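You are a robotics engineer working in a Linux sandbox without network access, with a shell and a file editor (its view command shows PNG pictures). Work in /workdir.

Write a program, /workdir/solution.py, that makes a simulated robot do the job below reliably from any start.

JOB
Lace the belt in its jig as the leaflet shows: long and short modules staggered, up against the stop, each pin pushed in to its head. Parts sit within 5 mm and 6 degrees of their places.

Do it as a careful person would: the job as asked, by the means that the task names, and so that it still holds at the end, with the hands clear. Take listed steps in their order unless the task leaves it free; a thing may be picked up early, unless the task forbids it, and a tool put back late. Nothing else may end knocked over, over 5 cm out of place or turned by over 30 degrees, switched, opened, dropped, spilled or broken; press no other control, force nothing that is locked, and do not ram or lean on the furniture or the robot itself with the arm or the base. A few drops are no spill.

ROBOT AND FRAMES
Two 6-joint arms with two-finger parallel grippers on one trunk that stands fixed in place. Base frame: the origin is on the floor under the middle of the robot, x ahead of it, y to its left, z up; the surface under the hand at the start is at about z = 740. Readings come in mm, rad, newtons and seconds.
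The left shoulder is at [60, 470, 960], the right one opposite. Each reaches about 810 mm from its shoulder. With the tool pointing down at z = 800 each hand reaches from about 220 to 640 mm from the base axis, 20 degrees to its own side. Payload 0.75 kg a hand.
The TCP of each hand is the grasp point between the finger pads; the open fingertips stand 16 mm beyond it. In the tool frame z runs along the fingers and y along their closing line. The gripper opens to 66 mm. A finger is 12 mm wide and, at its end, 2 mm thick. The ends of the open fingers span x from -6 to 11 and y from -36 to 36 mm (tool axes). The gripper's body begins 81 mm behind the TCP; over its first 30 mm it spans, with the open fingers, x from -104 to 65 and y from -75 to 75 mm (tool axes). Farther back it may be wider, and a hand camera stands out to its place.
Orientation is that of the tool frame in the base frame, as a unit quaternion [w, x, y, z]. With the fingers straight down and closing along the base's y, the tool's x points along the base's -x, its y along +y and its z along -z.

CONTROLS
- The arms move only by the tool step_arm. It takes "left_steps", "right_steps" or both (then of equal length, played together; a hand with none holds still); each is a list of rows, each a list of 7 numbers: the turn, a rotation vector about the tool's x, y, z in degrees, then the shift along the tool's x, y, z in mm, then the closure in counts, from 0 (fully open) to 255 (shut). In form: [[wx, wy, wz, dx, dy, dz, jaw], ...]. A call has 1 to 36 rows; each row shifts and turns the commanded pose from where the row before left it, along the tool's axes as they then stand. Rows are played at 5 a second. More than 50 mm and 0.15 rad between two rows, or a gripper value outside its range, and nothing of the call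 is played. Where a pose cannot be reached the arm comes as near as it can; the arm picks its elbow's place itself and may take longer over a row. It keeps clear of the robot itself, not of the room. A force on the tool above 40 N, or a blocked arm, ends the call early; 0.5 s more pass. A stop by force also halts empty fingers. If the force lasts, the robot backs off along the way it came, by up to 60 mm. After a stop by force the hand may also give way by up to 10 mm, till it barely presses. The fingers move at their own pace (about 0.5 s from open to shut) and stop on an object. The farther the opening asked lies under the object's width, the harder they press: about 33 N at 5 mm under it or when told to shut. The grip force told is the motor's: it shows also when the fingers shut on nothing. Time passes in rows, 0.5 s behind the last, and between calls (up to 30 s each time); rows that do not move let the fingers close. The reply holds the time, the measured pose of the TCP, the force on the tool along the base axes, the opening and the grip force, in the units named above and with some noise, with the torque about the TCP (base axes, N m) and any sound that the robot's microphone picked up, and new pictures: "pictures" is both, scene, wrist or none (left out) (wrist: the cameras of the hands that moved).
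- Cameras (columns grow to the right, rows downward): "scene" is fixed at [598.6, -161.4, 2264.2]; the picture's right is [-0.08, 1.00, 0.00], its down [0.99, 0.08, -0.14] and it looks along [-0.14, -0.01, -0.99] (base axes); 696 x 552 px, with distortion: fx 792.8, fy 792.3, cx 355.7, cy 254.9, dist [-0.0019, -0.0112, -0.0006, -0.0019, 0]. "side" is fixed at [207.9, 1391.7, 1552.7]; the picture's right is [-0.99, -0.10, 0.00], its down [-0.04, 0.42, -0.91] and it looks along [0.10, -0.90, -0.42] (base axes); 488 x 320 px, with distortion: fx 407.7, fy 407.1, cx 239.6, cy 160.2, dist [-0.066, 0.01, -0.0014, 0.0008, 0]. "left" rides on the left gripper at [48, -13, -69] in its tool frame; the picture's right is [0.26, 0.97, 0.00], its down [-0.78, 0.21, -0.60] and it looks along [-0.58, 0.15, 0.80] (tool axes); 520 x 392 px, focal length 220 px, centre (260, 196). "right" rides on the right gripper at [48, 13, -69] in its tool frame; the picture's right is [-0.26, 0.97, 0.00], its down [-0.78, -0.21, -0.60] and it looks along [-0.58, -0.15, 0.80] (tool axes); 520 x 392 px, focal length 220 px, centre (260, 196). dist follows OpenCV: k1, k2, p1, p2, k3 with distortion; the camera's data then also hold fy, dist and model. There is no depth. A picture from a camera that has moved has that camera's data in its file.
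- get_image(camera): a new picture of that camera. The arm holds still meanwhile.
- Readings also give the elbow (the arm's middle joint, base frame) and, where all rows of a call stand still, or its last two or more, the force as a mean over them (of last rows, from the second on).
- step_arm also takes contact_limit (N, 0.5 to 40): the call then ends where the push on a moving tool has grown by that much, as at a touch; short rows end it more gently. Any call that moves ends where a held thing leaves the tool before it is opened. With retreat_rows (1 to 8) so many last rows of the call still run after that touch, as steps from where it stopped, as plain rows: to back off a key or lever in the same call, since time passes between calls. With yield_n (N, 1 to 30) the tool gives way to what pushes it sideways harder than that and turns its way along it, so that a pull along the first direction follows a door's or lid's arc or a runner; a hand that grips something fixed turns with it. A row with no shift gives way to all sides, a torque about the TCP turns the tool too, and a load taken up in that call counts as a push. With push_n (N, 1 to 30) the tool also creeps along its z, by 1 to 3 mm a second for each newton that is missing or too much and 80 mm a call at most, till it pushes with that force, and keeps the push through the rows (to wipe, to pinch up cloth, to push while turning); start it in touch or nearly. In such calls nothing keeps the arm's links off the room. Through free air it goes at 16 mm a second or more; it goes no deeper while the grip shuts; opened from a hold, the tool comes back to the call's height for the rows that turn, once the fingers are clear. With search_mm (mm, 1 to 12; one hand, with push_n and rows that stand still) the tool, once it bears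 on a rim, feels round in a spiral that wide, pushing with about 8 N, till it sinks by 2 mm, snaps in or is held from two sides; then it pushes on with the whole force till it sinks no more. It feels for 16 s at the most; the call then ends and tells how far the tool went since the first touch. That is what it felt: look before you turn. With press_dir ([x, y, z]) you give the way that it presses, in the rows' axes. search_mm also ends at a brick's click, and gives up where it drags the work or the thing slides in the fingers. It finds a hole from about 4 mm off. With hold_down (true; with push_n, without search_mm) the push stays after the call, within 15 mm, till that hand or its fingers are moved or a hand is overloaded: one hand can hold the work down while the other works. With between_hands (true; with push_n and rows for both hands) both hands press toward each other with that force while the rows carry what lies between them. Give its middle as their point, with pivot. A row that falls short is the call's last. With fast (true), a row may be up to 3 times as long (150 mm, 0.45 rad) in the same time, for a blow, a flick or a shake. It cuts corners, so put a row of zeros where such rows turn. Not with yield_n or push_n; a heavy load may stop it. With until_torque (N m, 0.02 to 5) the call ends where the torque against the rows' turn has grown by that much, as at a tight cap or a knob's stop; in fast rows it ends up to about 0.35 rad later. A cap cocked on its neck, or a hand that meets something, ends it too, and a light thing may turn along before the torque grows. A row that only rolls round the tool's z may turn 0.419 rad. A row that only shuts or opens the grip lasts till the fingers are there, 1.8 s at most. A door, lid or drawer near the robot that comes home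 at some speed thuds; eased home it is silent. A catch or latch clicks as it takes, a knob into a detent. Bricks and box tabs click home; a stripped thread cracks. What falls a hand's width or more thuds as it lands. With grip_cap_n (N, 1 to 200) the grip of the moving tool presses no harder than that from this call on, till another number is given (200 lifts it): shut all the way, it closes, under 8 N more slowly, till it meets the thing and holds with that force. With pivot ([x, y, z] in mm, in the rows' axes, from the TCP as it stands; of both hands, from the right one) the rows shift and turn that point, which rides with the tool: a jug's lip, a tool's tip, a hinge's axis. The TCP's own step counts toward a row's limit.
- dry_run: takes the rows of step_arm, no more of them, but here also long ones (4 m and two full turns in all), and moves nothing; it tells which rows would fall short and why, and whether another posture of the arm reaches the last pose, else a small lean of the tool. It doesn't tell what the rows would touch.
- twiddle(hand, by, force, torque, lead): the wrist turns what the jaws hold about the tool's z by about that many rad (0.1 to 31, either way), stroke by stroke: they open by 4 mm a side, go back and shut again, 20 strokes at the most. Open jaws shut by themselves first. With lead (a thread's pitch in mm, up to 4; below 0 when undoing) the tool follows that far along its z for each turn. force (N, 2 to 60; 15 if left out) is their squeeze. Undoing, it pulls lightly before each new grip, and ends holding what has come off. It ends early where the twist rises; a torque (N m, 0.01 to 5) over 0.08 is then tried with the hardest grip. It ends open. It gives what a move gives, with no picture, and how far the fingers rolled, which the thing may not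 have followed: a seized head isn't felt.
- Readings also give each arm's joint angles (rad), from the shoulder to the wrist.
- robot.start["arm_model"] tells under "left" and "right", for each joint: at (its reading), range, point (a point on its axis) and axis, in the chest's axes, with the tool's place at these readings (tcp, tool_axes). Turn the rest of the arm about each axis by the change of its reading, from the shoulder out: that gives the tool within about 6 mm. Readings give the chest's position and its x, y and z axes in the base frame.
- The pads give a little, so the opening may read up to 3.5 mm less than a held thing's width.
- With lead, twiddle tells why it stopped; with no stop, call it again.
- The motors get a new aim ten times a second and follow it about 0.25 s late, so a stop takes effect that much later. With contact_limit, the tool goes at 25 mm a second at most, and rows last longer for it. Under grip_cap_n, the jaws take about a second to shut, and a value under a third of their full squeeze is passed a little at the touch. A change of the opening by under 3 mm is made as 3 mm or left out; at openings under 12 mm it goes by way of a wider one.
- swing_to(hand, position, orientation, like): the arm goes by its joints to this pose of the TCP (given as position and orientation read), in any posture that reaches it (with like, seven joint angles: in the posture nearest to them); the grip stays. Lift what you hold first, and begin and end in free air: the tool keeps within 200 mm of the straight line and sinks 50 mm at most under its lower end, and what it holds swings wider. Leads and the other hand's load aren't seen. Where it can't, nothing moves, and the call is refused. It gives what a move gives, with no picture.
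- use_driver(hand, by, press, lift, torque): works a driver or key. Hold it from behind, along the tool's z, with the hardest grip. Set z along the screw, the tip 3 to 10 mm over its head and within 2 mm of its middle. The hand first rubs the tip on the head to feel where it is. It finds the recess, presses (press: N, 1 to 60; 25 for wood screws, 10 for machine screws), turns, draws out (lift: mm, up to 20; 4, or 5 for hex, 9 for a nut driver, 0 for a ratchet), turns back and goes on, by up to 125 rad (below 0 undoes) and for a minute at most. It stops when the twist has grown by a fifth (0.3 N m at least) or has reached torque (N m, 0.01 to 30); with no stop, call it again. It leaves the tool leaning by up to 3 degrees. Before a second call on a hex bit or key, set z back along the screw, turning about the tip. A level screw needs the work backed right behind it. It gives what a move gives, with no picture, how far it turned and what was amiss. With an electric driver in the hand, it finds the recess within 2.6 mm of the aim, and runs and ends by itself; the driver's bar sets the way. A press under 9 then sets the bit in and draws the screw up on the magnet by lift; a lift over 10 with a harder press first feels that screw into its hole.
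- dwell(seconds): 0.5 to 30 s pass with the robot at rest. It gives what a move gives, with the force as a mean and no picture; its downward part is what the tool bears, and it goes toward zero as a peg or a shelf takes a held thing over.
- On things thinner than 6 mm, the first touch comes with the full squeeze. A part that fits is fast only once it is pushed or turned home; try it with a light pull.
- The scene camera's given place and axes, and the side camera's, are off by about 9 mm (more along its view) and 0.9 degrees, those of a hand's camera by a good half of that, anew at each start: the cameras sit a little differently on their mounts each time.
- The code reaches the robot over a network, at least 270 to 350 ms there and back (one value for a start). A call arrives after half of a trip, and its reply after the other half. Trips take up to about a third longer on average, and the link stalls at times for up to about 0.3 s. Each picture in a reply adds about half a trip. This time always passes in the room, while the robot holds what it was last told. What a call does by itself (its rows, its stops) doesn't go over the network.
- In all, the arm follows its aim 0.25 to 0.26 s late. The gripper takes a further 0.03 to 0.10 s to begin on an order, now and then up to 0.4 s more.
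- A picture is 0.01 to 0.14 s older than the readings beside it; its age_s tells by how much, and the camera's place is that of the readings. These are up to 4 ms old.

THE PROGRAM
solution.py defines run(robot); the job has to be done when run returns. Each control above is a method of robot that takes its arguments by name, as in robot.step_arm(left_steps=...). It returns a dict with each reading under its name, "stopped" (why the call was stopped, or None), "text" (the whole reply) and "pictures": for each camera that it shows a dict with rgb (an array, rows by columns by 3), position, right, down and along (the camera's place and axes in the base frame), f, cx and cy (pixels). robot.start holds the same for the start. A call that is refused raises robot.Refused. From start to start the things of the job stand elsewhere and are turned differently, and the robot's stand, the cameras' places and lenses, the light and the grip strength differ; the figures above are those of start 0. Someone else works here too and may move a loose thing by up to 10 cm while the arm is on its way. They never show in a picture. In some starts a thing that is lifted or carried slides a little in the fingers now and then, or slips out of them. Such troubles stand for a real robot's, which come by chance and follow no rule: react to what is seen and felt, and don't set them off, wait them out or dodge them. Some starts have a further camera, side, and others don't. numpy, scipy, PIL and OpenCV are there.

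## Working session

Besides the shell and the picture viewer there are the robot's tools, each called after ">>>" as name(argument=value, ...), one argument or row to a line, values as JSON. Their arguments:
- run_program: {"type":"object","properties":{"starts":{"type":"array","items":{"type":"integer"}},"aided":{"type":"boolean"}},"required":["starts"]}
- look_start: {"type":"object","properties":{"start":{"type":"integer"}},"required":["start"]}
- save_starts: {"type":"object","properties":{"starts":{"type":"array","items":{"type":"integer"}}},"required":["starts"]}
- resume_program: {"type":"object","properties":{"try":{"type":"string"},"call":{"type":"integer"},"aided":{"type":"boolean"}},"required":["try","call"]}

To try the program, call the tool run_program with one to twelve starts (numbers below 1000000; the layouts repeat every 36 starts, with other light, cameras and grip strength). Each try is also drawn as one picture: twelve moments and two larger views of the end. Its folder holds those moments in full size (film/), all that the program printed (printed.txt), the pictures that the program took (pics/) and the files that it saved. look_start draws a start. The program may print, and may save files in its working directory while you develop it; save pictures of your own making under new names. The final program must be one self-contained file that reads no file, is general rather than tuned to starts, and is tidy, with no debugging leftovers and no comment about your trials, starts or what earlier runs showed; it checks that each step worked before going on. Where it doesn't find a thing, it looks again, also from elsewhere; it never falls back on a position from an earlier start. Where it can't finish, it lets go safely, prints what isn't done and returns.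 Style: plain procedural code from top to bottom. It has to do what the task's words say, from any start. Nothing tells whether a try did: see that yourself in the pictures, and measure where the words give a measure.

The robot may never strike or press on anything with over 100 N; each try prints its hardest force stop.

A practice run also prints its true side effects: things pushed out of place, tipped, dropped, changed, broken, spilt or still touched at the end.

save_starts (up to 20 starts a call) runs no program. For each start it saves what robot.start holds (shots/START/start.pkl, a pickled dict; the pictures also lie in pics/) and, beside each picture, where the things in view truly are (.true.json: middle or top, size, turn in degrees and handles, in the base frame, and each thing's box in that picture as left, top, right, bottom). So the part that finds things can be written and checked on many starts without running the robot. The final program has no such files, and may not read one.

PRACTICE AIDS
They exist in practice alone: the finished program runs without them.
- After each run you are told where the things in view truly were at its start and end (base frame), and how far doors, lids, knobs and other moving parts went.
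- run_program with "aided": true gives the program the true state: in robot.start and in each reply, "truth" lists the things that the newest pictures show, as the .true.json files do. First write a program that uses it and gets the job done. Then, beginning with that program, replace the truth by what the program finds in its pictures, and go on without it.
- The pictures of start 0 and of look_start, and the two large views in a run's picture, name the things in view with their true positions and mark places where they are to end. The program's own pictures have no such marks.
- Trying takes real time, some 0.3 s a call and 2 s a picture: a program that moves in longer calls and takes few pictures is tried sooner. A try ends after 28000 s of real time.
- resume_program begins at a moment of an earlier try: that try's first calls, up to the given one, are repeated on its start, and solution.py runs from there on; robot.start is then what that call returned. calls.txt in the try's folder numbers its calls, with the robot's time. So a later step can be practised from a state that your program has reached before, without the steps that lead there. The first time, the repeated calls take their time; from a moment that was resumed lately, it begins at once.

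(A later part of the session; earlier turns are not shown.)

```bash
cd /workdir && cat src/30_edges.py src/40_filter.py
```

```text
# ---------------------------------------------------------------- edges of things

def stretch(start, end, outward, count, channel, margin=0.1):
    """Samples of a straight edge; each row is point, direction, outward side and picture channel."""
    start, way = np.array(start, float), np.subtract(end, start)
    points = start + np.linspace(margin, 1 - margin, count)[:, None] * way
    return np.hstack([points, np.tile(np.r_[way / norm(way), outward, CHANNELS.index(channel)], (count, 1))])


def module_edges(kind, eye):
    half, edges = (CELLS[kind] * CELL - 1) / 2, []
    for cell in range(CELLS[kind]):
        x, side = knuckle_x(kind, cell), 1 if cell % 2 else -1
        gap = (max(-half, x - CELL + KNUCKLE / 2), min(half, x + CELL - KNUCKLE / 2))
        edges.append(stretch((gap[0], -side * BODY, THICK), (gap[1], -side * BODY, THICK), (0, -side, 0), 5, "module"))
        toward = (side * eye[1] - HINGE, eye[2] - RADIUS)
        grazing = np.arctan2(toward[1], toward[0]) - np.arccos(min(RADIUS / norm(toward), 1.0))
        rim = [(side * (HINGE + RADIUS * np.cos(a)), RADIUS + RADIUS * np.sin(a))
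               for a in (np.pi / 2, max(grazing, 0.0) / 2 + np.pi / 5, grazing)]
        for flank in (-1, 1):
            at = x + flank * KNUCKLE / 2
            edges.append(stretch((at, side * BODY, THICK), (at, *rim[0]), (flank, 0, 0), 4, "module", 0.18))
            if grazing < 0.9:
                edges.append(stretch((at, *rim[0]), (at, *rim[1]), (flank, 0, 0), 2, "module", 0.2))
        if grazing > -0.3:
            outward = (0, side * np.cos(grazing), np.sin(grazing))
            edges.append(stretch((x - KNUCKLE / 2, *rim[2]), (x + KNUCKLE / 2, *rim[2]), outward, 5, "module"))
    for end in (-1, 1):
        edges.append(stretch((end * half, -BODY, THICK), (end * half, BODY, THICK), (end, 0, 0), 8, "module"))
    return np.vstack(edges)


def jig_edges(eye):
    out, right, near, edges = FENCE_WIDTH, JIG_WIDTH, -JIG_LENGTH, []
    walls = [((0, 0), (0, near), (1, 0), "fence"), ((-out, out), (-out, near), (-1, 0), "fence"),
             ((0, 0), (right, 0), (0, -1), "fence"), ((-out, out), (right, out), (0, 1), "fence"),
             ((right, 0), (right, out), (1, 0), "fence"), ((-out, near), (0, near), (0, -1), "fence"),
             ((right, 0), (right, near), (1, 0), "plate"), ((0, near), (right, near), (0, -1), "plate")]
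    for start, end, facing, channel in walls:
        low, high = (0.0, FENCE_HEIGHT) if channel == "fence" else (-JIG_HEIGHT, 0.0)
        seen = np.dot(facing, eye[:2] - start) > 0
        z, count = low if seen else high, 4 + int(norm(np.subtract(end, start)) / 5)
        edges.append(stretch((*start, z), (*end, z), (0, 0, -1) if seen else (*facing, 0), count, channel, 0.4 / count))
    return np.vstack(edges)


def pin_edges(eye):
    away = np.hypot(eye[1], eye[2])
    toward, across = np.array([0, eye[1], eye[2]]) / away, np.array([0, -eye[2], eye[1]]) / away
    axis, edges = np.array([1.0, 0, 0]), []
    for side in (-1, 1):
        out = side * across + toward * PIN_RADIUS / away
        shoulder = (PIN_CONE - PIN_HALF) * axis + PIN_RADIUS * out
        neck, head = (PIN_HALF - 10) * axis + PIN_RADIUS * out, PIN_HALF * axis + HEAD_RADIUS * out
        edges += [stretch(shoulder, neck, out, 40, "pin", 0.015),
                  stretch(-PIN_HALF * axis + 0.4 * PIN_RADIUS * out, shoulder, out, 5, "pin", 0.2),
                  stretch(head - HEAD_THICK * axis, head, out, 3, "pin", 0.3)]
    for end, radius, angles in ((1, HEAD_RADIUS, np.linspace(-0.9, 0.9, 8)), (-1, 0.4 * PIN_RADIUS, (-0.3, 0, 0.3))):
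        facing = 1 if end * eye[0] < PIN_HALF else -1
        for angle in angles:
            spoke = facing * toward * np.cos(angle) + across * np.sin(angle)
            point = end * PIN_HALF * axis + radius * spoke
            edges.append(stretch(point, point + np.cross(axis, spoke), end * axis, 1, "pin", 0.0))
    return np.vstack(edges)


def finger_edges(opening):
    edges = []
    for side in (-1, 1):
        y = side * opening / 2
        edges += [stretch((TIP_BACK, y, TIP_Z), (-17.4, y + 4 * side, -24), (-0.3, -side, 0), 24, "fingers"),
                  stretch((TIP_BACK, y, TIP_Z), (TIP_FRONT, y, TIP_Z), (0, 0, 1), 8, "fingers", 0.15),
                  stretch((TIP_FRONT, y + 2.3 * side, TIP_Z), (11.8, y + 12.9 * side, -9), (1, 0.2 * side, 0.2), 20,
                          "fingers")]
    return np.vstack(edges)


def finger_mask(picture, mount, opening):
    """The pixels of a hand camera that its own fingers cover."""
    mask = np.zeros(picture["rgb"].shape[:2], np.uint8)
    corners = np.array([(TIP_BACK, 0, TIP_Z), (TIP_FRONT, 0, TIP_Z), (TIP_FRONT, 2.3, TIP_Z),
                        (-28, 4, -52), (-28, 34, -52), (22, 4, -52), (22, 34, -52)]) + (0, opening / 2, 0)
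    for side in (-1, 1):
        pixels = project(picture, apply(inv(mount), corners * (1, side, 1)))
        cv2.fillConvexPoly(mask, cv2.convexHull(np.round(pixels).astype(np.int32)), 1)
    return cv2.dilate(mask, np.ones((9, 9), np.uint8)) > 0


def covered(kind, points, eye):
    """Which of the points a module hides from the eye; all are given in the module's frame."""
    hidden = np.zeros(len(points), bool)
    for level in (THICK, RADIUS, 2.0):
        below = (points[:, 2] < level - 1.5) & (eye[2] > level)
        share = (level - points[:, 2]) / np.maximum(eye[2] - points[:, 2], 1.0)
        x, y = (points + share[:, None] * (eye - points))[:, :2].T
        for x0, x1, y0, y1 in outline(kind)[0]:
            hidden |= below & (x > x0 - 1) & (x < x1 + 1) & (y > min(y0, y1) - 1.5) & (y < max(y0, y1) + 1.5)
    return hidden


def linearise(picture, place, samples):
    """Pixels of edge samples, their outward normals, and how the pixels move with a twist of the thing."""
    points = apply(place, samples[:, :3])
    depth = np.maximum(points[:, 2:], 1.0)
    lens = place[None, :2, :3] - (points[:, :2] / depth)[:, :, None] * place[2, :3]
    lens *= picture["f"] / depth[:, :, None]
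    along, outward = (lens @ samples[:, 3:6, None])[..., 0], (lens @ samples[:, 6:9, None])[..., 0]
    normals = along[:, ::-1] * (-1, 1) / (norm(along, axis=1, keepdims=True) + 1e-9)
    normals *= np.sign((normals * outward).sum(1, keepdims=True))
    return project(picture, points), normals, np.concatenate([lens, np.cross(samples[:, None, :3], lens)], -1)


def nearest_edges(view, samples, pixels, normals, radius):
    """How far outward of each sample the picture turns darker, and whether it does so at all."""
    steps = np.arange(-radius - 1.5, radius + 1.6, 0.5)
    line = pixels[:, None] + steps[None, :, None] * normals[:, None]
    channel = np.broadcast_to(samples[:, 9:], line.shape[:2])
    values = map_coordinates(view.channels, [channel, line[..., 1], line[..., 0]], order=1, mode="nearest")
    fall = values[:, :-2] - values[:, 2:]
    before, middle, after, steps = fall[:, :-2], fall[:, 1:-1], fall[:, 2:], steps[2:-2]
    merit = middle * np.exp(-0.5 * (steps / (radius + 0.5)) ** 2) * (middle >= np.maximum(before, after))
    best = np.arange(len(pixels)), merit.argmax(1)
    curve = np.minimum(before[best] - 2 * middle[best] + after[best], -1e-6)
    return steps[best[1]] + 0.25 * np.clip((before[best] - after[best]) / curve, -1, 1), merit[best] > 3.5


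def likely_starts(view, samples, pixels, normals, motion, spread):
    """Draws from the prior under which the edges meet the picture best."""
    draws = np.random.default_rng(0).normal(size=(int(min(60 * spread ** 1.5, 4000)), 6)) * 1.3
    score = np.zeros(len(draws))
    for channel in np.unique(samples[:, 9]).astype(int):
        use = np.flatnonzero(samples[:, 9] == channel)[::2]
        blur = np.clip(spread / 5, 1.0, 4.0)
        down, right = np.gradient(cv2.GaussianBlur(view.channels[channel], (0, 0), blur) * blur)
        at = (pixels[use] + np.einsum("nij,kj->kni", motion[use], draws)).astype(np.float32)
        fall = -cv2.remap(right, at, None, cv2.INTER_LINEAR) * normals[use, 0]
        fall -= cv2.remap(down, at, None, cv2.INTER_LINEAR) * normals[use, 1]
        score += np.tanh(fall / 12).sum(1)
    return [np.zeros(6), *draws[np.argsort(-score)[:5]]]


def fit_edges(view, samples, mean, root, start, radius):
    """The pose near mean (prior: root times a unit normal) that lays the edges on those of the picture."""
    glow = 0.25 * (samples[0, 9] == CHANNELS.index("module"))
    state = np.r_[start, 0.0]
    for radius in (radius, 0.6 * radius + 0.8, 0.3 * radius + 1.4, 2.0, 1.5):
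        place = mean @ from_twist(root @ state[:6])
        pixels, normals, motion = linearise(view.picture, place, samples)
        offset, found = nearest_edges(view, samples, pixels, normals, radius)
        slopes = np.einsum("ni,nij->nj", normals, motion)
        jac = np.c_[slopes @ root, np.full(len(samples), GLOW_SPREAD)]
        goal = offset - glow + jac[:, :6] @ state[:6]
        for _ in range(3):
            weight = found / EDGE_NOISE ** 2 / (1 + ((goal - jac @ state) / max(0.4, radius / 4)) ** 2)
            state = np.linalg.solve(jac.T @ (jac * weight[:, None]) + np.eye(7), jac.T @ (weight * goal))
    slopes = np.c_[slopes, jac[:, 6]]
    information = slopes.T @ (slopes * weight[:, None]) + np.diag([0, 0, 0, 0, 0, 0, 1])
    pull = slopes.T @ (weight * (offset - glow))
    tie = information[:6, 6] / information[6, 6]
    return SimpleNamespace(place=place, quality=np.mean(found & (np.abs(goal - jac @ state) < 0.8)),
                           information=information[:6, :6] - np.outer(tie, information[6, :6]),
                           pull=pull[:6] - tie * pull[6], surprise=norm(state[:6]))


# ---------------------------------------------------------------- the arms' geometry

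def new_arm(start, hand):
    model = start["arm_model"][hand]
    axes, points = np.array(model["axis"])[JOINTS], np.array(model["point"])[JOINTS]
    base = shift(*start["chest position"])
    return SimpleNamespace(
        base=base, shoulder=apply(base, points[1]), points=points, axes=axes / norm(axes, axis=1, keepdims=True),
        at=np.array(model["at"])[JOINTS], limits=np.array(model["range"])[JOINTS],
        tool=pose(model["tcp"], Rotation.from_matrix(np.array(model["tool_axes"]).T).as_matrix()),
        joints=np.array(model["at"])[JOINTS], command=None, jaw=0.0, opening=FULL_OPENING, held=None,
        play=np.array(PLAY), play_cov=np.array([np.diag([0.006, 0.003]) ** 2] * 6))


def forward(arm, joints):
    """The tool's pose at these joint angles, and the twist of each joint."""
    frame, axes, points = arm.base, [], []
    for axis, point, angle in zip(arm.axes, arm.points, joints - arm.at):
        axes.append(frame[:3, :3] @ axis)
        points.append(apply(frame, point))
        spin = cv2.Rodrigues(axis * angle)[0]
        frame = frame @ pose(point - spin @ point, spin)
    return frame @ arm.tool, np.hstack([np.cross(points, axes), axes]).T


def refine(arm, joints, target):
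    for _ in range(3):
        frame, twists = forward(arm, joints)
        joints = joints + np.linalg.lstsq(adjoint(inv(frame)) @ twists, to_twist(inv(frame) @ target), rcond=None)[0]
    return joints


def inverse(arm, target):
    """Joint angles for a tool pose with the elbow up and the wrist bent down, or None out of reach."""
    wrist = target[:3, 3] - HAND_LENGTH * target[:3, 2] - arm.shoulder
    if not 150 < norm(wrist) < ARM_LENGTH - 4:
        return None
    bend = 2 * np.arccos(norm(wrist) / ARM_LENGTH)
    joints = np.array([arm.axes[0, 2] * np.arctan2(wrist[1], wrist[0]),
                       np.arccos(wrist[2] / norm(wrist)) - bend / 2 - ELBOW_OFFSET, bend + ELBOW_OFFSET, 0, 1, 0])
    for joint, column in ((3, 2), (4, 2), (5, 0)):
        frame, twists = forward(arm, joints)
        axis, now, goal = twists[3:, joint], frame[:3, column], target[:3, column]
        joints[joint] += np.arctan2(axis @ np.cross(now, goal), now @ goal - (axis @ now) * (axis @ goal))
    return refine(arm, joints, target)


# ---------------------------------------------------------------- the filter

def put(w, name, value, spread, parent=None):
    """Enter a pose or a set of joint errors into the filter, or start it afresh."""
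    if name not in w.index:
        w.index[name] = slice(len(w.cov), len(w.cov) + 6)
        w.cov = np.pad(w.cov, (0, 6))
    index = w.index[name]
    w.value[name], w.parent[name] = value, parent
    w.cov[index, :] = w.cov[:, index] = 0
    w.cov[index, index] = np.diag(np.square(spread))


def loosen(w, name, spread, about=np.eye(4)):
    """Allow for a thing having been moved; about is a frame given in the thing's own."""
    root = adjoint(about) * spread
    w.cov[w.index[name], w.index[name]] += root @ root.T


def joint_errors(w, hand):
    return w.value[hand + " zero"] + w.value[hand + " bend"]


def chain(w, name):
    """Pose of a hand, camera or thing in the base frame, and its twist for each number in the filter."""
    jac = np.zeros((6, len(w.cov)))
    if name in HANDS:
        frame, twists = forward(w.arm[name], w.arm[name].joints + joint_errors(w, name))
        jac[:, w.index[name + " zero"]] = jac[:, w.index[name + " bend"]] = twists
        return frame, jac
    frame, jac = chain(w, w.parent[name]) if w.parent[name] else (np.eye(4), jac)
    frame = frame @ w.value[name]
    jac[:, w.index[name]] += adjoint(frame)
    return frame, jac


def where(w, name):
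    return chain(w, name)[0]


def relative(w, camera, name):
    """Pose of a thing in a camera's frame, and its twist for each number in the filter."""
    (eye, eye_jac), (frame, jac) = chain(w, camera), chain(w, name)
    return inv(eye) @ frame, adjoint(inv(frame)) @ (jac - eye_jac)


def update(w, camera, name, seen, noise):
    """Iterated Kalman step for one thing as one camera sees it."""
    before, change = dict(w.value), np.zeros(len(w.cov))
    for _ in range(3):
        place, jac = relative(w, camera, name)
        miss = to_twist(inv(seen.place) @ place) - jac @ change
        gain = w.cov @ jac.T @ inv(np.eye(6) + seen.information @ (jac @ w.cov @ jac.T + noise))
        change = gain @ (seen.pull - seen.information @ miss)
        for key, value in before.items():
            step = change[w.index[key]]
            w.value[key] = value + step if value.ndim == 1 else value @ from_twist(step)
    w.cov -= gain @ seen.information @ jac @ w.cov
    w.cov = (w.cov + w.cov.T) / 2


def take_readings(w, reply):
    """Note joints and openings; the errors that change with posture fade as the joints move."""
    for hand, arm in w.arm.items():
        if hand + "_position" not in reply:
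            continue
        joints = np.array(reply[hand + "_joint angles"])[JOINTS]
        read = pose(reply[hand + "_position"], Rotation.from_quat(np.roll(reply[hand + "_orientation"], -1)).as_matrix())
        frame, twists = forward(arm, joints)
        scale = np.array([0.01, 0.01, 0.01, 1, 1, 1])
        jac = np.vstack([scale[:, None] * (adjoint(inv(frame)) @ twists), np.eye(6)])
        joints = joints + np.linalg.lstsq(jac, np.r_[scale * to_twist(inv(frame) @ read), np.zeros(6)], rcond=None)[0]
        moved, index = np.abs(joints - arm.joints), w.index[hand + " bend"]
        keep = np.exp(-norm(moved * (1, 1, 1, 0.5, 0.5, 0.25)) / 0.7)
        w.value[hand + " bend"] = w.value[hand + " bend"] * keep
        w.cov[index, :] *= keep
        w.cov[:, index] *= keep
        w.cov[index, index] += np.diag((1 - keep ** 2) * np.square(BEND_SPREAD) + np.minimum(moved / 3, 0.0005) ** 2)
        arm.joints, arm.opening = joints, reply[hand + "_opening"]


def new_world(robot):
    start = robot.start
    w = SimpleNamespace(robot=robot, value={}, parent={}, index={}, cov=np.zeros((0, 0)), kind={}, laid={}, laced=[],
                        leaflet=np.zeros((0, 3)), arm={hand: new_arm(start, hand) for hand in HANDS})
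    put(w, "scene camera", stated_camera(start["pictures"]["scene"]), amounts(10, 10, 15, 1, 1, 1))
    for hand in HANDS:
        put(w, hand + " zero", np.zeros(6), np.radians([1.5, 1.5, 1.5, 2.2, 2.2, 2.2]))
        put(w, hand + " bend", np.zeros(6), BEND_SPREAD)
        put(w, hand + " fingers", np.eye(4), np.zeros(6), hand)
    take_readings(w, start)
    for hand in HANDS:
        mount = inv(where(w, hand)) @ stated_camera(start["pictures"][hand])
        put(w, hand + " camera", mount, amounts(4, 4, 5, 0.6, 0.6, 0.6), hand)
    return w


# ---------------------------------------------------------------- looking

def visible_edges(w, view, name, place):
    eye, kind = inv(place)[:3, 3], w.kind.get(name)
    if kind is None:
        samples = finger_edges(w.arm[w.parent[name]].opening)
    else:
        samples = module_edges(kind, eye) if kind in CELLS else jig_edges(eye) if kind == "jig" else pin_edges(eye)
    points = apply(place, samples[:, :3])
    x, y = project(view.picture, points).T
    rows, columns = view.hidden.shape
    inside = (points[:, 2] > 25) & (x > 3) & (x < columns - 4) & (y > 3) & (y < rows - 4)
    if kind is None:
        return samples[inside]
    inside[inside] = ~view.hidden[y[inside].astype(int), x[inside].astype(int)]
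    frame = where(w, name)
    for other in w.kind:
        if inside.any() and other != name and w.kind[other] in CELLS:
            into = inv(where(w, other)) @ frame
            inside[inside] = ~covered(w.kind[other], apply(into, samples[inside, :3]), apply(into, eye))
    return samples[inside]


def sighting_noise(middle, eye):
    """Covariance of the error that all edges of one thing in one picture share."""
    ray = eye - middle
    far = max(norm(ray) / 100, 0.8)
    along = pose(middle, Rotation.align_vectors([ray], [(0, 0, 1)])[0].as_matrix())
    root = adjoint(along) * amounts(0.08 * far, 0.08 * far, 0.18 * far ** 2, 0.2 * far, 0.2 * far, 0.05 * far)
    return root @ root.T


def measure(w, view, name, widest=7.0):
    """Fit one thing's edges and feed the filter, unless its place is more than widest mm in doubt."""
    mean, jac = relative(w, view.camera, name)
    samples = visible_edges(w, view, name, mean)
    if len(samples) < 24:
        return False
    noise = sighting_noise(samples[:, :3].mean(0), inv(mean)[:3, 3])
    variances, directions = np.linalg.eigh(jac @ w.cov @ jac.T + noise)
    root = directions * np.sqrt(np.maximum(variances, 0))
    pixels, normals, motion = linearise(view.picture, mean, samples)
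    spread = np.percentile(norm(motion @ root, axis=(1, 2)), 70)
    if spread * np.median(apply(mean, samples[:, :3])[:, 2]) / view.picture["f"] > widest:
        return False
    if spread < 1.6:
        best = fit_edges(view, samples, mean, root, np.zeros(6), 2.0 + 2 * spread)
    else:
        fits = [fit_edges(view, samples, mean, root, start, min(3.0 + spread / 2, 14.0))
                for start in likely_starts(view, samples, pixels, normals, motion @ root, spread)]
        best = max(fits, key=lambda fit: fit.quality - 0.002 * fit.surprise ** 2)
        samples = visible_edges(w, view, name, best.place)
        if len(samples) < 24:
            return False
        best = fit_edges(view, samples, mean, root, np.linalg.solve(root, to_twist(inv(mean) @ best.place)), 3.0)
    view.quality[name] = best.quality
    if best.quality < GOOD_FIT or best.surprise > 7:
        return False
    update(w, view.camera, name, best, noise)
    view.seen.add(name)
    return True


def new_view(w, source, picture):
    image = balanced(picture["rgb"])
    hidden = np.zeros(image.shape[:2], bool)
    if source in HANDS:
        hidden = finger_mask(picture, w.value[source + " camera"], w.arm[source].opening)
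    return SimpleNamespace(picture=picture, camera=source + " camera", hidden=hidden, seen=set(), quality={},
                           channels=np.stack([contrast(image, channel) for channel in CHANNELS]))


def snapshot(w, source):
    reply = w.robot.get_image(camera=source)
    take_readings(w, reply)
    return new_view(w, source, reply["pictures"][source])


def measure_around(w, view):
    """Measure everything near a hand camera that has not been measured in this view, nearest first."""
    eye = where(w, view.camera)[:3, 3]
    distance = {name: norm(where(w, name)[:3, 3] - eye) for name in w.kind}
    distance["jig"] -= 150
    for name in sorted(distance, key=distance.get):
        if distance[name] < 300 and name not in view.seen:
            measure(w, view, name, 80.0 if name == "jig" else 5.0)
```

```bash
cd /workdir && cat src/50_search.py src/60_move.py
```

```text
# ---------------------------------------------------------------- searching

def loose(w, kind):
    fixed = [*w.laid.values(), *w.laced]
    return [name for name in w.kind if w.kind[name] == kind and name not in fixed and w.parent[name] is None]


def over_plate(w, place, margin=0.0):
    x, y = (inv(where(w, "jig")) @ place)[:2, 3]
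    return -margin < x < JIG_WIDTH + margin and -JIG_LENGTH - margin < y < margin


def taken(w, kind, place, but=None):
    """Whether a sighting falls on a thing that is known already."""
    for name, other in w.kind.items():
        offset = np.abs((inv(where(w, name)) @ place)[:2, 3])
        if name != but and (other in CELLS and kind in CELLS and (offset < (CELLS[other] * CELL / 2, 22)).all()
                            or other == kind == "pin" and (offset < (90, 9)).all()):
            return True
    return False


def anchor(w, view, name, sighted, spread):
    """Take a rough pose in the camera's frame, with this spread in mm, as a measurement; then try the edges."""
    saved = dict(w.value), w.cov.copy()
    information = np.diag([spread ** -2, spread ** -2, 0, 0, 0, np.radians(2.5) ** -2])
    sighting = SimpleNamespace(place=sighted, information=information, pull=np.zeros(6))
    update(w, view.camera, name, sighting, np.zeros((6, 6)))
    if measure(w, view, name, 40.0):
        return True
    w.value, w.cov = saved
    return False


def shows_head(w, view, name):
    """Whether the end of a pin that is taken for its point is too wide for that."""
    grid = [[(x, y, 0) for y in np.arange(-8, 8.1, 0.25)] for x in np.arange(-4, 9, 0.5) - PIN_HALF]
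    pixels = project(view.picture, apply(relative(w, view.camera, name)[0], grid)).astype(np.float32)
    blue = cv2.remap(view.channels[CHANNELS.index("pin")], pixels, None, cv2.INTER_LINEAR)
    return (blue > 0.45 * blue.max()).sum(1).max() * 0.25 > 8.5


def spot(w, view, name):
    """Find a thing that a hand camera does not show where it was expected."""
    kind, guess, camera = w.kind[name], where(w, name), where(w, view.camera)
    x, y, z = guess[:3, 3]
    found = detect(view.picture, camera, kind, z, (x - 210, x + 210, y - 210, y + 210), view.hidden)
    places = [place for score, place in found if score > 0.6 and not taken(w, kind, place, name)]
    places = [place @ turn("z", 180) if abs(wrap(heading(place) - heading(guess))) > 90 else place for place in places]
    places.sort(key=lambda place: norm(place[:3, 3] - guess[:3, 3]) + abs(wrap(heading(place) - heading(guess))))
    jac = relative(w, view.camera, name)[1]
    calibrated = np.trace((jac @ w.cov @ jac.T)[:2, :2]) < 10 ** 2
    for place in places[:2]:
        saved = dict(w.value), w.cov.copy()
        if calibrated:
            put(w, name, place, loose_spread(kind))
        if anchor(w, view, name, inv(camera) @ place, 4.0):
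            return True
        w.value, w.cov = saved
    return False


def loose_spread(kind):
    return amounts(60, 60, 1.0, 0, 0.3, 30) if kind == "pin" else amounts(60, 60, 0.05, 0.05, 0.05, 30)


def find_jig(w, view):
    camera = where(w, view.camera)
    for score, place in detect(view.picture, camera, "jig", TABLE + JIG_HEIGHT, BENCH)[:1]:
        put(w, "jig", place, loose_spread("jig"))
        w.kind["jig"] = "jig"
        if score < 0.65 or not anchor(w, view, "jig", inv(camera) @ place, 2.5):
            del w.kind["jig"]
    return "jig" in w.kind


def find_loose(w, view, kind):
    """Enter anew the loose things of one kind that the scene camera shows."""
    for name in loose(w, kind):
        del w.kind[name]
    camera = where(w, view.camera)
    level = TABLE + PIN_REST if kind == "pin" else TABLE
    for score, place in detect(view.picture, camera, kind, level, BENCH):
        if kind in CELLS and over_plate(w, place):
            place = shift(*(camera[:3, 3] - place[:3, 3]) * JIG_HEIGHT / (camera[2, 3] - level)) @ place
        if kind == "pin" and place[1, 0] > 0:
            place = place @ turn("z", 180)
        if score < 0.7 or taken(w, kind, place):
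            continue
        name = next(name for name in (f"{kind} {number}" for number in range(1, 99)) if name not in w.kind)
        put(w, name, place, loose_spread(kind))
        w.kind[name] = kind
        if not anchor(w, view, name, inv(camera) @ place, 2.0):
            del w.kind[name]


def find_leaflet(w, view):
    """Points on the leaflet, which stands beyond the stop and leans away from the robot."""
    corner = where(w, "jig")[:3, 3]
    xs, ys = corner[0] + np.arange(15, 240, 3.0), corner[1] + np.arange(-600, 450, 3.0)
    plane = np.stack([*np.meshgrid(xs, ys, indexing="ij"), np.full((len(xs), len(ys)), TABLE)], -1)
    pixels = project(view.picture, apply(inv(where(w, view.camera)), plane)).astype(np.float32)
    paper = (cv2.remap(view.channels[CHANNELS.index("module")], pixels, None, cv2.INTER_LINEAR) > 62).astype(np.uint8)
    paper = cv2.morphologyEx(paper, cv2.MORPH_CLOSE, np.ones((2, 2), np.uint8))
    shapes = cv2.findContours(paper, cv2.RETR_EXTERNAL, cv2.CHAIN_APPROX_SIMPLE)[0]
    if not shapes:
        return
    paper = cv2.drawContours(np.zeros_like(paper), [max(shapes, key=cv2.contourArea)], -1, 1, -1)
    paper = cv2.morphologyEx(paper, cv2.MORPH_OPEN, cv2.getStructuringElement(cv2.MORPH_ELLIPSE, (13, 13)))
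    columns = np.flatnonzero(paper.any(0))
    if len(columns) < 40:
        return
    front = np.c_[xs[paper.argmax(0)[columns]], ys[columns]]
    inner = front[len(front) // 4:-len(front) // 4]
    line = np.polyfit(inner[:, 1], inner[:, 0], 1)
    foot = front[np.abs(front[:, 0] - np.polyval(line, front[:, 1])) < 8, 1]
    lean = np.array([0.3, -0.3 * line[0], 1.0])
    w.leaflet = np.array([np.array([np.polyval(line, y), y, TABLE]) + height * lean
                          for y in np.linspace(foot[0] - 12, foot[-1] + 12, 25) for height in range(0, 301, 20)])


def look(w, hand, sought=None):
    """Take a picture with a hand camera and measure all that it shows; search for the sought thing."""
    view, held = snapshot(w, hand), w.arm[hand].held
    if held:
        pads = inv(w.value[held]) @ shift(z=TIP_Z - 4)
        for slip in (amounts(0.3, 0.03, 0.3, 0.05, 0.5, 0.05), amounts(2.5, 0.5, 2.5, 1.5, 6, 1.5)):
            loosen(w, held, slip, pads)
            if measure(w, view, held, 20.0):
                break
    if sought and not measure(w, view, sought):
        measure_around(w, view)
        if sought not in view.seen:
            spot(w, view, sought)
    measure_around(w, view)
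    return view


# ---------------------------------------------------------------- moving

def joints_for(w, hand, tool, margin=0.03):
    """The readings at which the tool truly has this pose, or None if the arm cannot take it."""
    arm = w.arm[hand]
    joints = inverse(arm, tool)
    if joints is None:
        return None
    joints = joints - joint_errors(w, hand)
    inside = (joints > arm.limits[:, 0] + margin).all() and (joints < arm.limits[:, 1] - margin).all()
    return joints if inside and joints[2] > 0.38 + margin and joints[4] > 0.15 + margin else None


def touches(tool, points, margin):
    """Whether any of the points comes within margin of the gripper's body or camera."""
    local = apply(inv(tool), points)
    return any(((local > np.subtract(low, margin)) & (local < np.add(high, margin))).all(1).any()
               for low, high in (((-104, -75, -260), (65, 75, -81)), ((-30, -45, -81), (68, 45, -52))))


def play_rows(w, hand, commands, **options):
    """Send joint commands as rows of step_arm; False if the robot ended the call early."""
    arm = w.arm[hand]
    for first in range(0, len(commands), 36):
        rows = []
        for joints in commands[first:first + 36]:
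            target = forward(arm, joints)[0]
            step = to_twist(inv(arm.command) @ target)
            rows.append([*np.degrees(step[3:]).tolist(), *step[:3].tolist(), arm.jaw])
            arm.command = target
        reply = w.robot.step_arm(**{hand + "_steps": rows}, pictures="none", **options)
        take_readings(w, reply)
        if reply["stopped"]:
            arm.command = forward(arm, arm.joints + arm.play[:, 0])[0]
            arm.play_cov[:, 0, 0] += 0.01 ** 2
            return False
    return True


def learn_play(arm, start, goal, sense):
    """Adapt each joint's lead and dead band to where the last move came to rest."""
    for joint in range(6):
        went = arm.joints[joint] - start[joint]
        stuck = abs(went) < 0.0004
        arm.play_cov[joint] += np.diag([0.0007 ** 2, 0.0004 ** 2]) * (1 + 60 * norm((goal - start)[:3]))
        if stuck and not sense[joint]:
            continue
        slope = np.array([1.0, sense[joint] or np.sign(went)])
        miss = goal[joint] - arm.joints[joint] + (sense[joint] - slope[1]) * arm.play[joint, 1]
        miss += stuck * sense[joint] * 0.001
        gain = arm.play_cov[joint] @ slope / (slope @ arm.play_cov[joint] @ slope + 0.0015 ** 2)
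        arm.play[joint] += gain * np.clip(miss, -0.02, 0.02)
        arm.play[joint, 1] = np.clip(arm.play[joint, 1], 0.0, 0.022)
        arm.play_cov[joint] -= np.outer(gain, slope @ arm.play_cov[joint])


def drive(w, hand, goals, speed=30.0, touching=False):
    """Go through joint readings, each joint led by its dead band, and leave the joints unstrained."""
    arm = w.arm[hand]
    lead, band = arm.play.T
    start, commands = arm.joints, []
    for number, goal in enumerate(goals):
        origin = goals[number - 1] if number else start
        way = goal - origin
        length = max(norm(way[:3]) * 560, norm(way[3:5]) * 340, abs(way[3]) * 280 + abs(way[5]) * 280)
        shares = np.linspace(0, 1, int(length / speed) + 2)[1:]
        if number == len(goals) - 1 and length / len(shares) > 8:
            shares = np.r_[shares[:-1], 1 - np.array([0.4, 0.12]) / len(shares), 1]
        sense = np.sign(way) * (np.abs(way) > 0.0004)
        commands += [origin + share * way + lead + sense * band for share in shares]
    done = play_rows(w, hand, commands + [commands[-1]] * 2 + [goals[-1] + lead])
    if done and not touching:
        learn_play(arm, start, goals[-1], sense)
    return done


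def move(w, hand, tools, speed=30.0, touching=False):
    goals = [joints_for(w, hand, tool, 0.0) for tool in tools]
    if any(goal is None for goal in goals):
        raise Trouble(f"the {hand} arm cannot reach a pose on its way")
    return drive(w, hand, goals, speed, touching)


def nudge(w, hand, point, target, tolerance, touching=False):
    """One small move of a point that rides on the tool; the sticky joints take part only where it pays."""
    arm = w.arm[hand]
    tool, twists = forward(arm, arm.joints + joint_errors(w, hand))
    jac = adjoint(inv(tool @ point)) @ twists / tolerance[:, None]
    error = to_twist(inv(tool @ point) @ target) / tolerance
    options = []
    for big in product((False, True), repeat=3):
        use, step = np.r_[big, True, True, True], np.zeros(6)
        step[use] = np.linalg.solve(jac[:, use].T @ jac[:, use] + 100 * np.eye(use.sum()), jac[:, use].T @ error)
        scatter = np.where(np.abs(step[:3]) < 0.003, 0.002, 0.0012) * big
        options.append((norm(jac @ step - error) ** 2 + norm(jac[:, :3] * scatter) ** 2, step))
    return drive(w, hand, [arm.joints + min(options, key=lambda option: option[0])[1]], 6.0, touching)


def settle(w, hand, point, target, tolerance, tries=6):
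    """Nudge until the point is within tolerance of the target; returns the worst share of the tolerance."""
    for remaining in range(tries, -1, -1):
        worst = np.abs(to_twist(inv(where(w, hand) @ point) @ target) / tolerance).max()
        if worst <= 1 or not remaining or not nudge(w, hand, point, target, tolerance):
            return worst


def raised(tool, height):
    return shift(z=max(height - tool[2, 3], 0.0)) @ tool


def lowest(w, hand, joints):
    """Height of the lowest of the fingertips and the corners of what they hold."""
    arm, points = w.arm[hand], [(0, 0, TIP_Z)]
    if arm.held:
        x, y = (PIN_HALF, 0) if w.kind[arm.held] == "pin" else (CELLS[w.kind[arm.held]] * CELL / 2, HINGE + RADIUS)
        points += list(apply(w.value[arm.held], list(product((-x, x), (-y, y), (0,)))))
    return apply(forward(arm, joints + joint_errors(w, hand))[0], points)[:, 2].min()


def crossing(w, hand, start, end):
    """Joint readings on the way between two postures, lifted at the shoulder where the hand would dip."""
    floor, way = min(lowest(w, hand, start), lowest(w, hand, end)), []
    for joints in np.linspace(start, end, 2 + int(np.abs(end - start).max() / 0.4))[1:]:
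        radius = norm(forward(w.arm[hand], joints)[0][:2, 3] - w.arm[hand].shoulder[:2])
        way.append(joints - np.eye(6)[1] * max(floor - lowest(w, hand, joints), 0) / radius)
    return way


def travel(w, hand, tool, height):
    """Rise to a height, cross over by the joints, round the leaflet if need be, and sink to the pose."""
    arm = w.arm[hand]
    here, goal = where(w, hand), joints_for(w, hand, tool, 0.0)
    if goal is None:
        raise Trouble(f"the {hand} arm cannot reach a pose on its way")
    for back in (0, 60, 120, 180):
        ends = [raised(here, height), shift(x=-back) @ raised(here, height),
                shift(x=-back) @ raised(tool, height), raised(tool, height)]
        stops = [joints for joints in (arm.joints, *(joints_for(w, hand, end, 0.0) for end in ends), goal)
                 if joints is not None]
        path = np.vstack([np.linspace(a, b, 10) for a, b in zip(stops, stops[1:])])
        if not any(touches(forward(arm, joints + joint_errors(w, hand))[0], w.leaflet, 8.0) for joints in path):
            break
    goals = [joints for a, b in zip(stops, stops[1:]) if norm(b - a) > 0.004 for joints in crossing(w, hand, a, b)]
    return drive(w, hand, goals or [goal])


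def set_opening(w, hand, opening):
    arm = w.arm[hand]
    arm.jaw = float(np.round(255 * (1 - opening / FULL_OPENING)))
    take_readings(w, w.robot.step_arm(**{hand + "_steps": [[0, 0, 0, 0, 0, 0, arm.jaw]] * 2}, pictures="none"))


def take_command(w, hand):
    """Make the commanded pose a known one again; the hand must be in free air."""
    arm = w.arm[hand]
    arm.command = forward(arm, arm.joints + arm.play[:, 0])[0]
    orientation = np.roll(Rotation.from_matrix(arm.command[:3, :3]).as_quat(), 1)
    take_readings(w, w.robot.swing_to(hand=hand, position=arm.command[:3, 3].tolist(), orientation=orientation.tolist(),
                                      like=np.insert(arm.joints, 2, 0.0).tolist()))


def park(w, hand, outward):
    """Put an arm aside, turned outward from straight ahead by so many degrees."""
    arm = w.arm[hand]
    azimuth = outward * np.sign(arm.shoulder[1])
    tool = lying(*arm.shoulder[:2], TABLE + 190, azimuth) @ shift(x=290) @ turn("y", 180)
    if norm(where(w, hand)[:2, 3] - tool[:2, 3]) > 40:
        travel(w, hand, tool, max(where(w, hand)[2, 3], TABLE + 130))
```

```bash
cd /workdir && cat src/70_handle.py src/80_job.py
```

```text
# ---------------------------------------------------------------- picking up and setting down

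def pinch(tilt, tip):
    """The tool facing along y and leaning back by tilt, with the middle of its fingers' ends at tip."""
    facing = pose(rotation=[[0, 1, 0], [1, 0, 0], [0, 0, -1]])
    return shift(*tip) @ turn("x", tilt) @ facing @ shift(-(TIP_BACK + TIP_FRONT) / 2, 0, -TIP_Z)


def knuckle_grip(kind, cell, tilt):
    """The tool, in a module's frame, with its fingers in the gaps beside one rear knuckle."""
    return pinch(tilt, (knuckle_x(kind, cell), -HINGE - 0.5, 3.0 + 4.9 * np.sin(np.radians(abs(tilt)))))


def across_grip(x, tilt):
    """The tool, in a module's frame, with its fingers outside the ends of two opposite knuckles."""
    lean = np.radians(tilt)
    return shift(x=x) @ turn("z", -90) @ pinch(tilt, (0, 4.9 * np.cos(lean) * (tilt > 15), 2.0 + 4.9 * np.sin(lean)))


def pin_grip(tilt):
    return shift(x=PIN_REACH - PIN_HALF) @ turn("z", 90) @ pinch(tilt, (0, 0, -5.5))


def can_work_at(w, hand, tool, rise, margin):
    """Whether the arm can take this pose and rise from it, clear of leaflet and jig."""
    if any(joints_for(w, hand, shift(z=z) @ tool, margin) is None for z in (0, rise)):
        return False
    top = [(x, -y, THICK) for x in range(-10, 151, 20) for y in range(-10, 271, 20)]
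    return not touches(tool, w.leaflet, 15.0) and not touches(tool, apply(where(w, "jig"), top), 4.0)


def holding(w, hand):
    arm = w.arm[hand]
    return arm.held is not None and arm.opening > (6.5 if w.kind[arm.held] in CELLS else 2.0)


def take(w, hand, name, grip):
    """Pinch a loose thing and lift it; False if it was not where expected or did not come along."""
    arm, kind, planned = w.arm[hand], w.kind[name], where(w, name)
    tip, above = shift(z=TIP_Z), 17.0 if kind in CELLS else 15.0
    set_opening(w, hand, FULL_OPENING if kind in CELLS and abs(grip[1, 1]) > 0.7 else PINCH_OPENING)
    for height in (70.0, above + 12, above):
        tool = shift(z=height) @ where(w, name) @ grip
        if joints_for(w, hand, tool, 0.01) is None or touches(tool, w.leaflet, 5.0):
            return False
        if height == 70:
            travel(w, hand, tool, TABLE + 90)
            take_command(w, hand)
        else:
            move(w, hand, [tool], 15.0)
            settle(w, hand, tip, tool @ tip, amounts(1.5, 1.2, 2.0, 1.2, 2, 1.2), 3 * (height == above))
        view = look(w, hand, name)
        if name not in view.seen:
            del w.kind[name]
            return False
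        if kind == "pin" and height == 70 and shows_head(w, view, name):
            put(w, name, where(w, name) @ turn("z", 180), amounts(3, 2, 1, 0, 0.3, 1))
            return False
        if height < 70 and np.abs(to_twist(inv(planned) @ where(w, name)) / amounts(8, 8, 8, 99, 8, 8)).max() > 1:
            return False
        planned = where(w, name)
    tool = planned @ grip
    settle(w, hand, tip, shift(z=above) @ tool @ tip, amounts(1.5, 1.2, 2.0, 1.2, 2, 1.2), 3)
    if not move(w, hand, [tool], 8.0) or settle(w, hand, tip, tool @ tip, amounts(1.3, 1.2, 1.2, 1.2, 2, 1.5), 4) > 2.5:
        move(w, hand, [shift(z=40) @ tool], touching=True)
        return False
    look(w, hand)
    set_opening(w, hand, 0.0)
    in_hand = inv(where(w, hand)) @ where(w, name)
    in_hand = shift(y=-(in_hand @ grip)[1, 3]) @ in_hand
    put(w, name, in_hand, np.zeros(6), hand)
    loosen(w, name, amounts(0.5, 0.7, 0.5, 1.5, 0.4, 1.5), inv(in_hand) @ tip)
    arm.held = name
    if holding(w, hand):
        look(w, hand)
        move(w, hand, [shift(z=z) @ tool for z in (12, CARRY_HEIGHT - (planned[2, 3] - TABLE) * (kind != "pin"))], 12.0)
    if holding(w, hand) and name in look(w, hand).seen:
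        return True
    return give_up_load(w, hand)


def release(w, hand, level):
    """Open the fingers on a thing that rests at this level, and lift them off it."""
    arm = w.arm[hand]
    name, place, arm.held = arm.held, where(w, arm.held), None
    set_opening(w, hand, min(arm.opening + 9, FULL_OPENING))
    spread = amounts(1.0, 1.0, 1.0, 0, 1.5, 1.5) if w.kind[name] == "pin" else amounts(1.0, 1.0, 0.1, 0.1, 0.1, 1.5)
    put(w, name, lying(*place[:2, 3], level, heading(place)), spread)
    move(w, hand, [shift(z=z) @ where(w, hand) for z in (16, 40)], 10.0)


def give_up_load(w, hand):
    """Open a hand that has lost its load or cannot account for it; the thing is to be found anew."""
    arm = w.arm[hand]
    name = arm.held
    if holding(w, hand):
        place = where(w, name)
        level = TABLE + JIG_HEIGHT * over_plate(w, place, 20) + 2 + HEAD_RADIUS * (w.kind[name] == "pin")
        move(w, hand, [shift(z=level - place[2, 3]) @ where(w, hand)], 10.0, touching=True)
    set_opening(w, hand, np.clip(arm.opening + 9, PINCH_OPENING, FULL_OPENING))
    move(w, hand, [raised(where(w, hand), TABLE + 90)], touching=True)
    del w.kind[name]
    w.parent[name] = arm.held = None
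    return False


def gap_to_others(w, name, place):
    """Clearance of a module at this pose from the other things and from the jig."""
    half = CELLS[w.kind[name]] * CELL / 2
    points = apply(place, [(x, y, 0) for x in np.linspace(-half, half, 7) for y in np.linspace(-32, 32, 5)])
    gaps = []
    for other, kind in w.kind.items():
        if other != name:
            local = apply(inv(where(w, other)), points)[:, :2]
            middle, size = {"jig": ((55, -127), (100, 140)), "pin": (0, (PIN_HALF, HEAD_RADIUS))}.get(kind) or (
                0, (CELLS[kind] * CELL / 2, 32))
            gaps.append((np.abs(local - middle) - size).max(1).min())
    return min(gaps)


def free_spot(w, name, hand, grip, next_grip):
    """Where this hand can set a module down for the right hand to take it with next_grip."""
    spots = [lying(x, y, TABLE, angle) for x in range(260, 481, 20) for y in range(-140, 181, 20)
             for angle in range(-180, 180, 30)]
    start = where(w, name)
    spots.sort(key=lambda spot: norm(spot[:3, 3] - start[:3, 3]) + abs(wrap(heading(spot) - heading(start))) / 2)
    for spot in spots:
        if (can_work_at(w, hand, spot @ grip, 70, 0.1)
                and any(can_work_at(w, "right", spot @ turn("z", half) @ next_grip, 70, 0.2) for half in (0, 180))
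                and gap_to_others(w, name, spot) > 10):
            return spot
    return None


def bring_near(w, name, next_grip):
    """Move a module to where the right hand can take it; False if no hand can get at it."""
    kind, ways = w.kind[name], []
    tilts = (10, 0, 20, 28, 35)
    grips = [(abs(tilt - 10) / 20 + abs(knuckle_x(kind, cell)) / 20, knuckle_grip(kind, cell, tilt))
             for cell in range(0, CELLS[kind], 2) for tilt in tilts]
    grips += [(abs(tilt - 10) / 20 + 1 - x / 20, across_grip(x, tilt)) for x in (0, -CELL) for tilt in tilts]
    for hand, half, (cost, grip) in product(HANDS, (0, 180), grips):
        tool = where(w, name) @ turn("z", half) @ grip
        if can_work_at(w, hand, tool, 70, 0.05):
            joints = joints_for(w, hand, tool)
            strain = max(0.8 - joints[2], 0.5 - joints[4], abs(joints[5]) - 2.7, 0)
            ways.append((cost + 6 * strain, hand, turn("z", half) @ grip))
    for _, hand, grip in sorted(ways, key=lambda way: way[0])[:8]:
        spot = free_spot(w, name, hand, grip, next_grip)
        if spot is not None:
            break
    else:
        return False
    park(w, "left" if hand == "right" else "right", 0)
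    if take(w, hand, name, grip):
        travel(w, hand, shift(z=22) @ spot @ inv(w.value[name]), where(w, hand)[2, 3])
        if holding(w, hand):
            look(w, hand)
            move(w, hand, [shift(z=0.5) @ spot @ inv(w.value[name])], 8.0, touching=True)
        if holding(w, hand):
            release(w, hand, TABLE)
            look(w, hand, name)
        else:
            give_up_load(w, hand)
    return True


# ---------------------------------------------------------------- the belt

def survey(w, kinds):
    """Put the arms aside and find the loose things of these kinds with the scene camera."""
    for hand in HANDS:
        park(w, hand, 40 if hand == "left" else 90)
    view = snapshot(w, "scene")
    if "jig" in w.kind:
        measure(w, view, "jig", 80.0)
    elif find_jig(w, view):
        find_leaflet(w, view)
    else:
        return
    for kind in kinds:
        find_loose(w, view, kind)


def get_bearings(w):
    """Find everything, then learn where the hand cameras sit and how far the right arm's readings are off."""
    for hand in HANDS:
        measure(w, new_view(w, hand, w.robot.start["pictures"][hand]), hand + " fingers", 80.0)
        take_command(w, hand)
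    for _ in range(3):
        survey(w, ("long", "short", "pin"))
        if "jig" in w.kind:
            break
    else:
        raise Trouble("the jig was not found")
    seen = 0
    for x, y, z, angle in ((80, -150, 140, 180), (60, -170, 100, 90), (70, -110, 70, 30)):
        tool = where(w, "jig") @ lying(x, y, z, angle) @ pinch(10, (0, 0, 0))
        if can_work_at(w, "right", tool, 0, 0.05):
            travel(w, "right", tool, TABLE + 150)
            seen += "jig" in look(w, "right").seen
    if not seen:
        raise Trouble("the right hand's camera does not show the jig")
    for hand in HANDS:
        set_opening(w, hand, PINCH_OPENING)
        measure(w, snapshot(w, hand), hand + " fingers", 80.0)


def slot(row, side):
    """Kind and place in the jig of the left (0) or right (1) module of a row, counted from the stop."""
    kind = ("long", "short")[(row + side) % 2]
    half = CELLS[kind] * CELL / 2
    return kind, shift(BELT_WIDTH - half if side else half, -HINGE - RADIUS - PITCH * row)


def displacement(w, name, row, side):
    """A module's pose as seen from its place in the belt."""
    return inv(where(w, "jig") @ slot(row, side)[1]) @ where(w, name)


def aim(w, row, side):
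    """Where a module fits best between the rail and the modules that lie there already."""
    kind, place = slot(row, side)
    first = int(place[0, 3] / CELL - CELLS[kind] / 2)
    lows = [displacement(w, w.laid[row, 0], row, 0)[0, 3] - 1 if side else -0.5]
    highs, depths = [], [0.0] * (row == 0)
    for before in (0, 1) if row else ():
        other, other_place = slot(row - 1, before)
        for cell in range(0, CELLS[other], 2):
            tip = np.array([knuckle_x(other, cell), -HINGE - RADIUS, 0])
            x, y, _ = apply(displacement(w, w.laid[row - 1, before], row - 1, before), tip) - tip
            number = int((other_place[0, 3] + tip[0]) / CELL) - first
            if 0 <= number < CELLS[kind]:
                lows.append(x - 1)
                depths.append(y)
            if 0 < number <= CELLS[kind]:
                highs.append(x + 1)
    x = (max(lows) + min(highs)) / 2 if row else max(lows) + (1.2 if side else 0.4)
    return where(w, "jig") @ place @ shift(x, np.mean(depths))


def tilt_for(w, row, side):
    """A lean of the tool at which the arm works well at this place in the belt."""
    kind, place = slot(row, side)
    for tilt in (10, 14, 6, 18, 2, 24, 30):
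        grip = knuckle_grip(kind, CELLS[kind] // 2, tilt)
        joints = [joints_for(w, "right", where(w, "jig") @ place @ shift(0, y, z) @ grip, 0.07)
                  for y, z in ((3, 0), (-40, 0), (-40, 30))]
        if all(each is not None for each in joints):
            return tilt
    raise Trouble("the right arm cannot work in the jig")


def fetch(w, kind, grip):
    """Get a module of this kind into the right hand; returns its name."""
    for _ in range(10):
        if len(loose(w, kind)) < ROWS - sum(w.kind[name] == kind for name in w.laid.values()):
            survey(w, [kind])
        names = sorted(loose(w, kind), key=lambda name: norm(where(w, name)[:2, 3] - w.arm["right"].shoulder[:2])
                       - 1000 * over_plate(w, where(w, name), 30))
        ways = [(name, half) for name in names for half in (0, 180)
                if can_work_at(w, "right", where(w, name) @ turn("z", half) @ grip, 70, 0.06)]
        if ways:
            name = ways[0][0]
            half = max((half for other, half in ways if other == name),
                       key=lambda half: joints_for(w, "right", where(w, name) @ turn("z", half) @ grip)[4])
            put(w, name, where(w, name) @ turn("z", half), amounts(2, 2, 0.05, 0.05, 0.05, 1.5))
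            park(w, "left", 40)
            if take(w, "right", name, grip):
                return name
        elif names and not any(bring_near(w, name, grip) for name in names):
            raise Trouble(f"no {kind} module is within reach")
    raise Trouble(f"no {kind} module could be picked up")


def jostle(w, row):
    """Allow for the modules of a row and of the one before having been pushed a little."""
    for (other_row, _), name in w.laid.items():
        if other_row >= row - 1:
            loosen(w, name, amounts(0.6, 0.6, 0, 0, 0, 0.6))


def slide_in(w, name, row, side):
    """Slide the held module into its place; False if it does not get there."""
    front, tolerance = shift(y=HINGE + RADIUS, z=RADIUS), amounts(0.3, 1.0, 0.9, 2.0, 0.9, 0.8)

    def tool_at(x, y, z):
        return aim(w, row, side) @ shift(x, y, z) @ inv(w.value[name])

    def miss(y, z):
        return to_twist(inv(aim(w, row, side) @ shift(0, y, z) @ front) @ where(w, name) @ front)

    travel(w, "right", tool_at(6, -38, CARRY_HEIGHT - JIG_HEIGHT), where(w, "right")[2, 3])
    before = -17.0 if row else -4.0
    for way in ([], [(5, -32, 8), (3, before - 6, 2.5)]):
        if way:
            move(w, "right", [tool_at(*point) for point in way], 10.0)
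        if not holding(w, "right") or name not in look(w, "right").seen:
            return False
    for attempt in range(5):
        for _ in range(3):
            settle(w, "right", w.value[name] @ front, aim(w, row, side) @ shift(0, before, 1.3) @ front, tolerance)
            look(w, "right")
            if np.abs(miss(before, 1.3) / tolerance).max() < 1.3:
                break
        for y in (before + 6, 1.0):
            move(w, "right", [tool_at(0, y, 1.2)], 3.0, touching=y > 0 or row == 0)
            jostle(w, row)
            look(w, "right")
            if not holding(w, "right"):
                return False
            if miss(y, 0)[1] < -3.0:
                break
        else:
            return True
        move(w, "right", [tool_at(0, before - 3, 1.5)], 6.0, touching=True)
    return False


def lay_module(w, row, side):
    kind = slot(row, side)[0]
    grip = knuckle_grip(kind, CELLS[kind] // 2, tilt_for(w, row, side))
    for _ in range(5):
        name = fetch(w, kind, grip)
        if not slide_in(w, name, row, side):
            give_up_load(w, "right")
            continue
        release(w, "right", TABLE + JIG_HEIGHT)
        jostle(w, row)
        if name in look(w, "right", name).seen:
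            if np.abs(to_twist(displacement(w, name, row, side)) / amounts(3, 3, 3, 3, 3, 3)).max() < 1:
                w.laid[row, side] = name
                return
    raise Trouble(f"a {kind} module does not go into row {row + 1}")


def mouth(w, hinge):
    """The open end of a hinge's bore, with x pointing out of the belt."""
    first, second = (apply(inv(where(w, "jig")) @ where(w, w.laid[row, 1]),
                           (CELLS[slot(row, 1)[0]] * CELL / 2 - 0.5, y, RADIUS))
                     for row, y in ((hinge + 1, HINGE), (hinge, -HINGE)))
    return where(w, "jig") @ shift(first[0], 0.7 * first[1] + 0.3 * second[1], RADIUS)


def thread(w, name, hinge):
    """Put the point of the held pin through the first knuckles; False if it does not go in."""
    point, tolerance = shift(x=-PIN_HALF), amounts(1.5, 0.5, 0.6, 30, 1.0, 0.8)

    def tool_at(depth, z=0.0):
        return mouth(w, hinge) @ shift(PIN_HALF - depth, 0, z) @ inv(w.value[name])

    def miss(depth):
        return to_twist(inv(mouth(w, hinge) @ shift(x=-depth)) @ where(w, name) @ point)

    travel(w, "right", tool_at(-14, 22), where(w, "right")[2, 3])
    if not holding(w, "right") or name not in look(w, "right").seen:
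        return False
    move(w, "right", [tool_at(-16, 3), tool_at(-9)], 8.0)
    look(w, "right")
    for _ in range(3):
        settle(w, "right", w.value[name] @ point, mouth(w, hinge) @ shift(x=3.5), tolerance)
        look(w, "right")
        if np.abs(miss(-3.5) / tolerance).max() < 1.3:
            break
    for depth in (6, 18, 40):
        move(w, "right", [tool_at(depth)], 3.0)
        jostle(w, hinge + 1)
        look(w, "right")
    return True


def push_home(w, name, hinge):
    """Push on the head with the shut fingers until it meets the belt."""
    pusher = turn("z", 90) @ pinch(10, (0, -5.1, -8))
    head = where(w, name) @ shift(x=PIN_HALF)
    set_opening(w, "right", 0.0)
    for z in (35, 0):
        start = lying(*(where(w, name) @ shift(x=PIN_HALF))[:3, 3], heading(where(w, "jig")))
        travel(w, "right", start @ shift(10, 0, z) @ pusher, TABLE + 80 if z else 0)
        look(w, "right")
    for out in (90, 65, 40, 15, 4):
        head = mouth(w, hinge) @ shift(x=out)
        move(w, "right", [head @ pusher], 5.0, touching=True)
        tip = (inv(head) @ where(w, "right") @ inv(pusher))[0, 3]
        put(w, name, head @ shift(x=tip - PIN_HALF), amounts(2, 0.7, 0.7, 0, 0.5, 0.5))
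        jostle(w, hinge + 1)
        look(w, "right")
    move(w, "right", [head @ shift(10, 0, z) @ pusher for z in (0, 30)], 10.0)
    look(w, "right")


def lace_pin(w, hinge):
    for _ in range(6):
        if not loose(w, "pin"):
            survey(w, ["pin"])
        names = [name for name in loose(w, "pin") if can_work_at(w, "right", where(w, name) @ pin_grip(PIN_TILT), 70, 0.05)]
        if not names or not take(w, "right", names[0], pin_grip(PIN_TILT)):
            continue
        name = names[0]
        if not thread(w, name, hinge):
            give_up_load(w, "right")
            continue
        release(w, "right", TABLE + JIG_HEIGHT + RADIUS)
        look(w, "right")
        push_home(w, name, hinge)
        w.laced.append(name)
        return
    raise Trouble(f"pin {hinge + 1} could not be put in")


def run(robot):
    w = new_world(robot)
    try:
        get_bearings(w)
        for row in range(ROWS):
            for side in (0, 1):
                lay_module(w, row, side)
            if row:
                lace_pin(w, row - 1)
    except (Trouble, robot.Refused) as trouble:
        print(f"Not done: {trouble}.")
    for hand in HANDS:
        if w.arm[hand].held:
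            give_up_load(w, hand)
        park(w, hand, 0)
```

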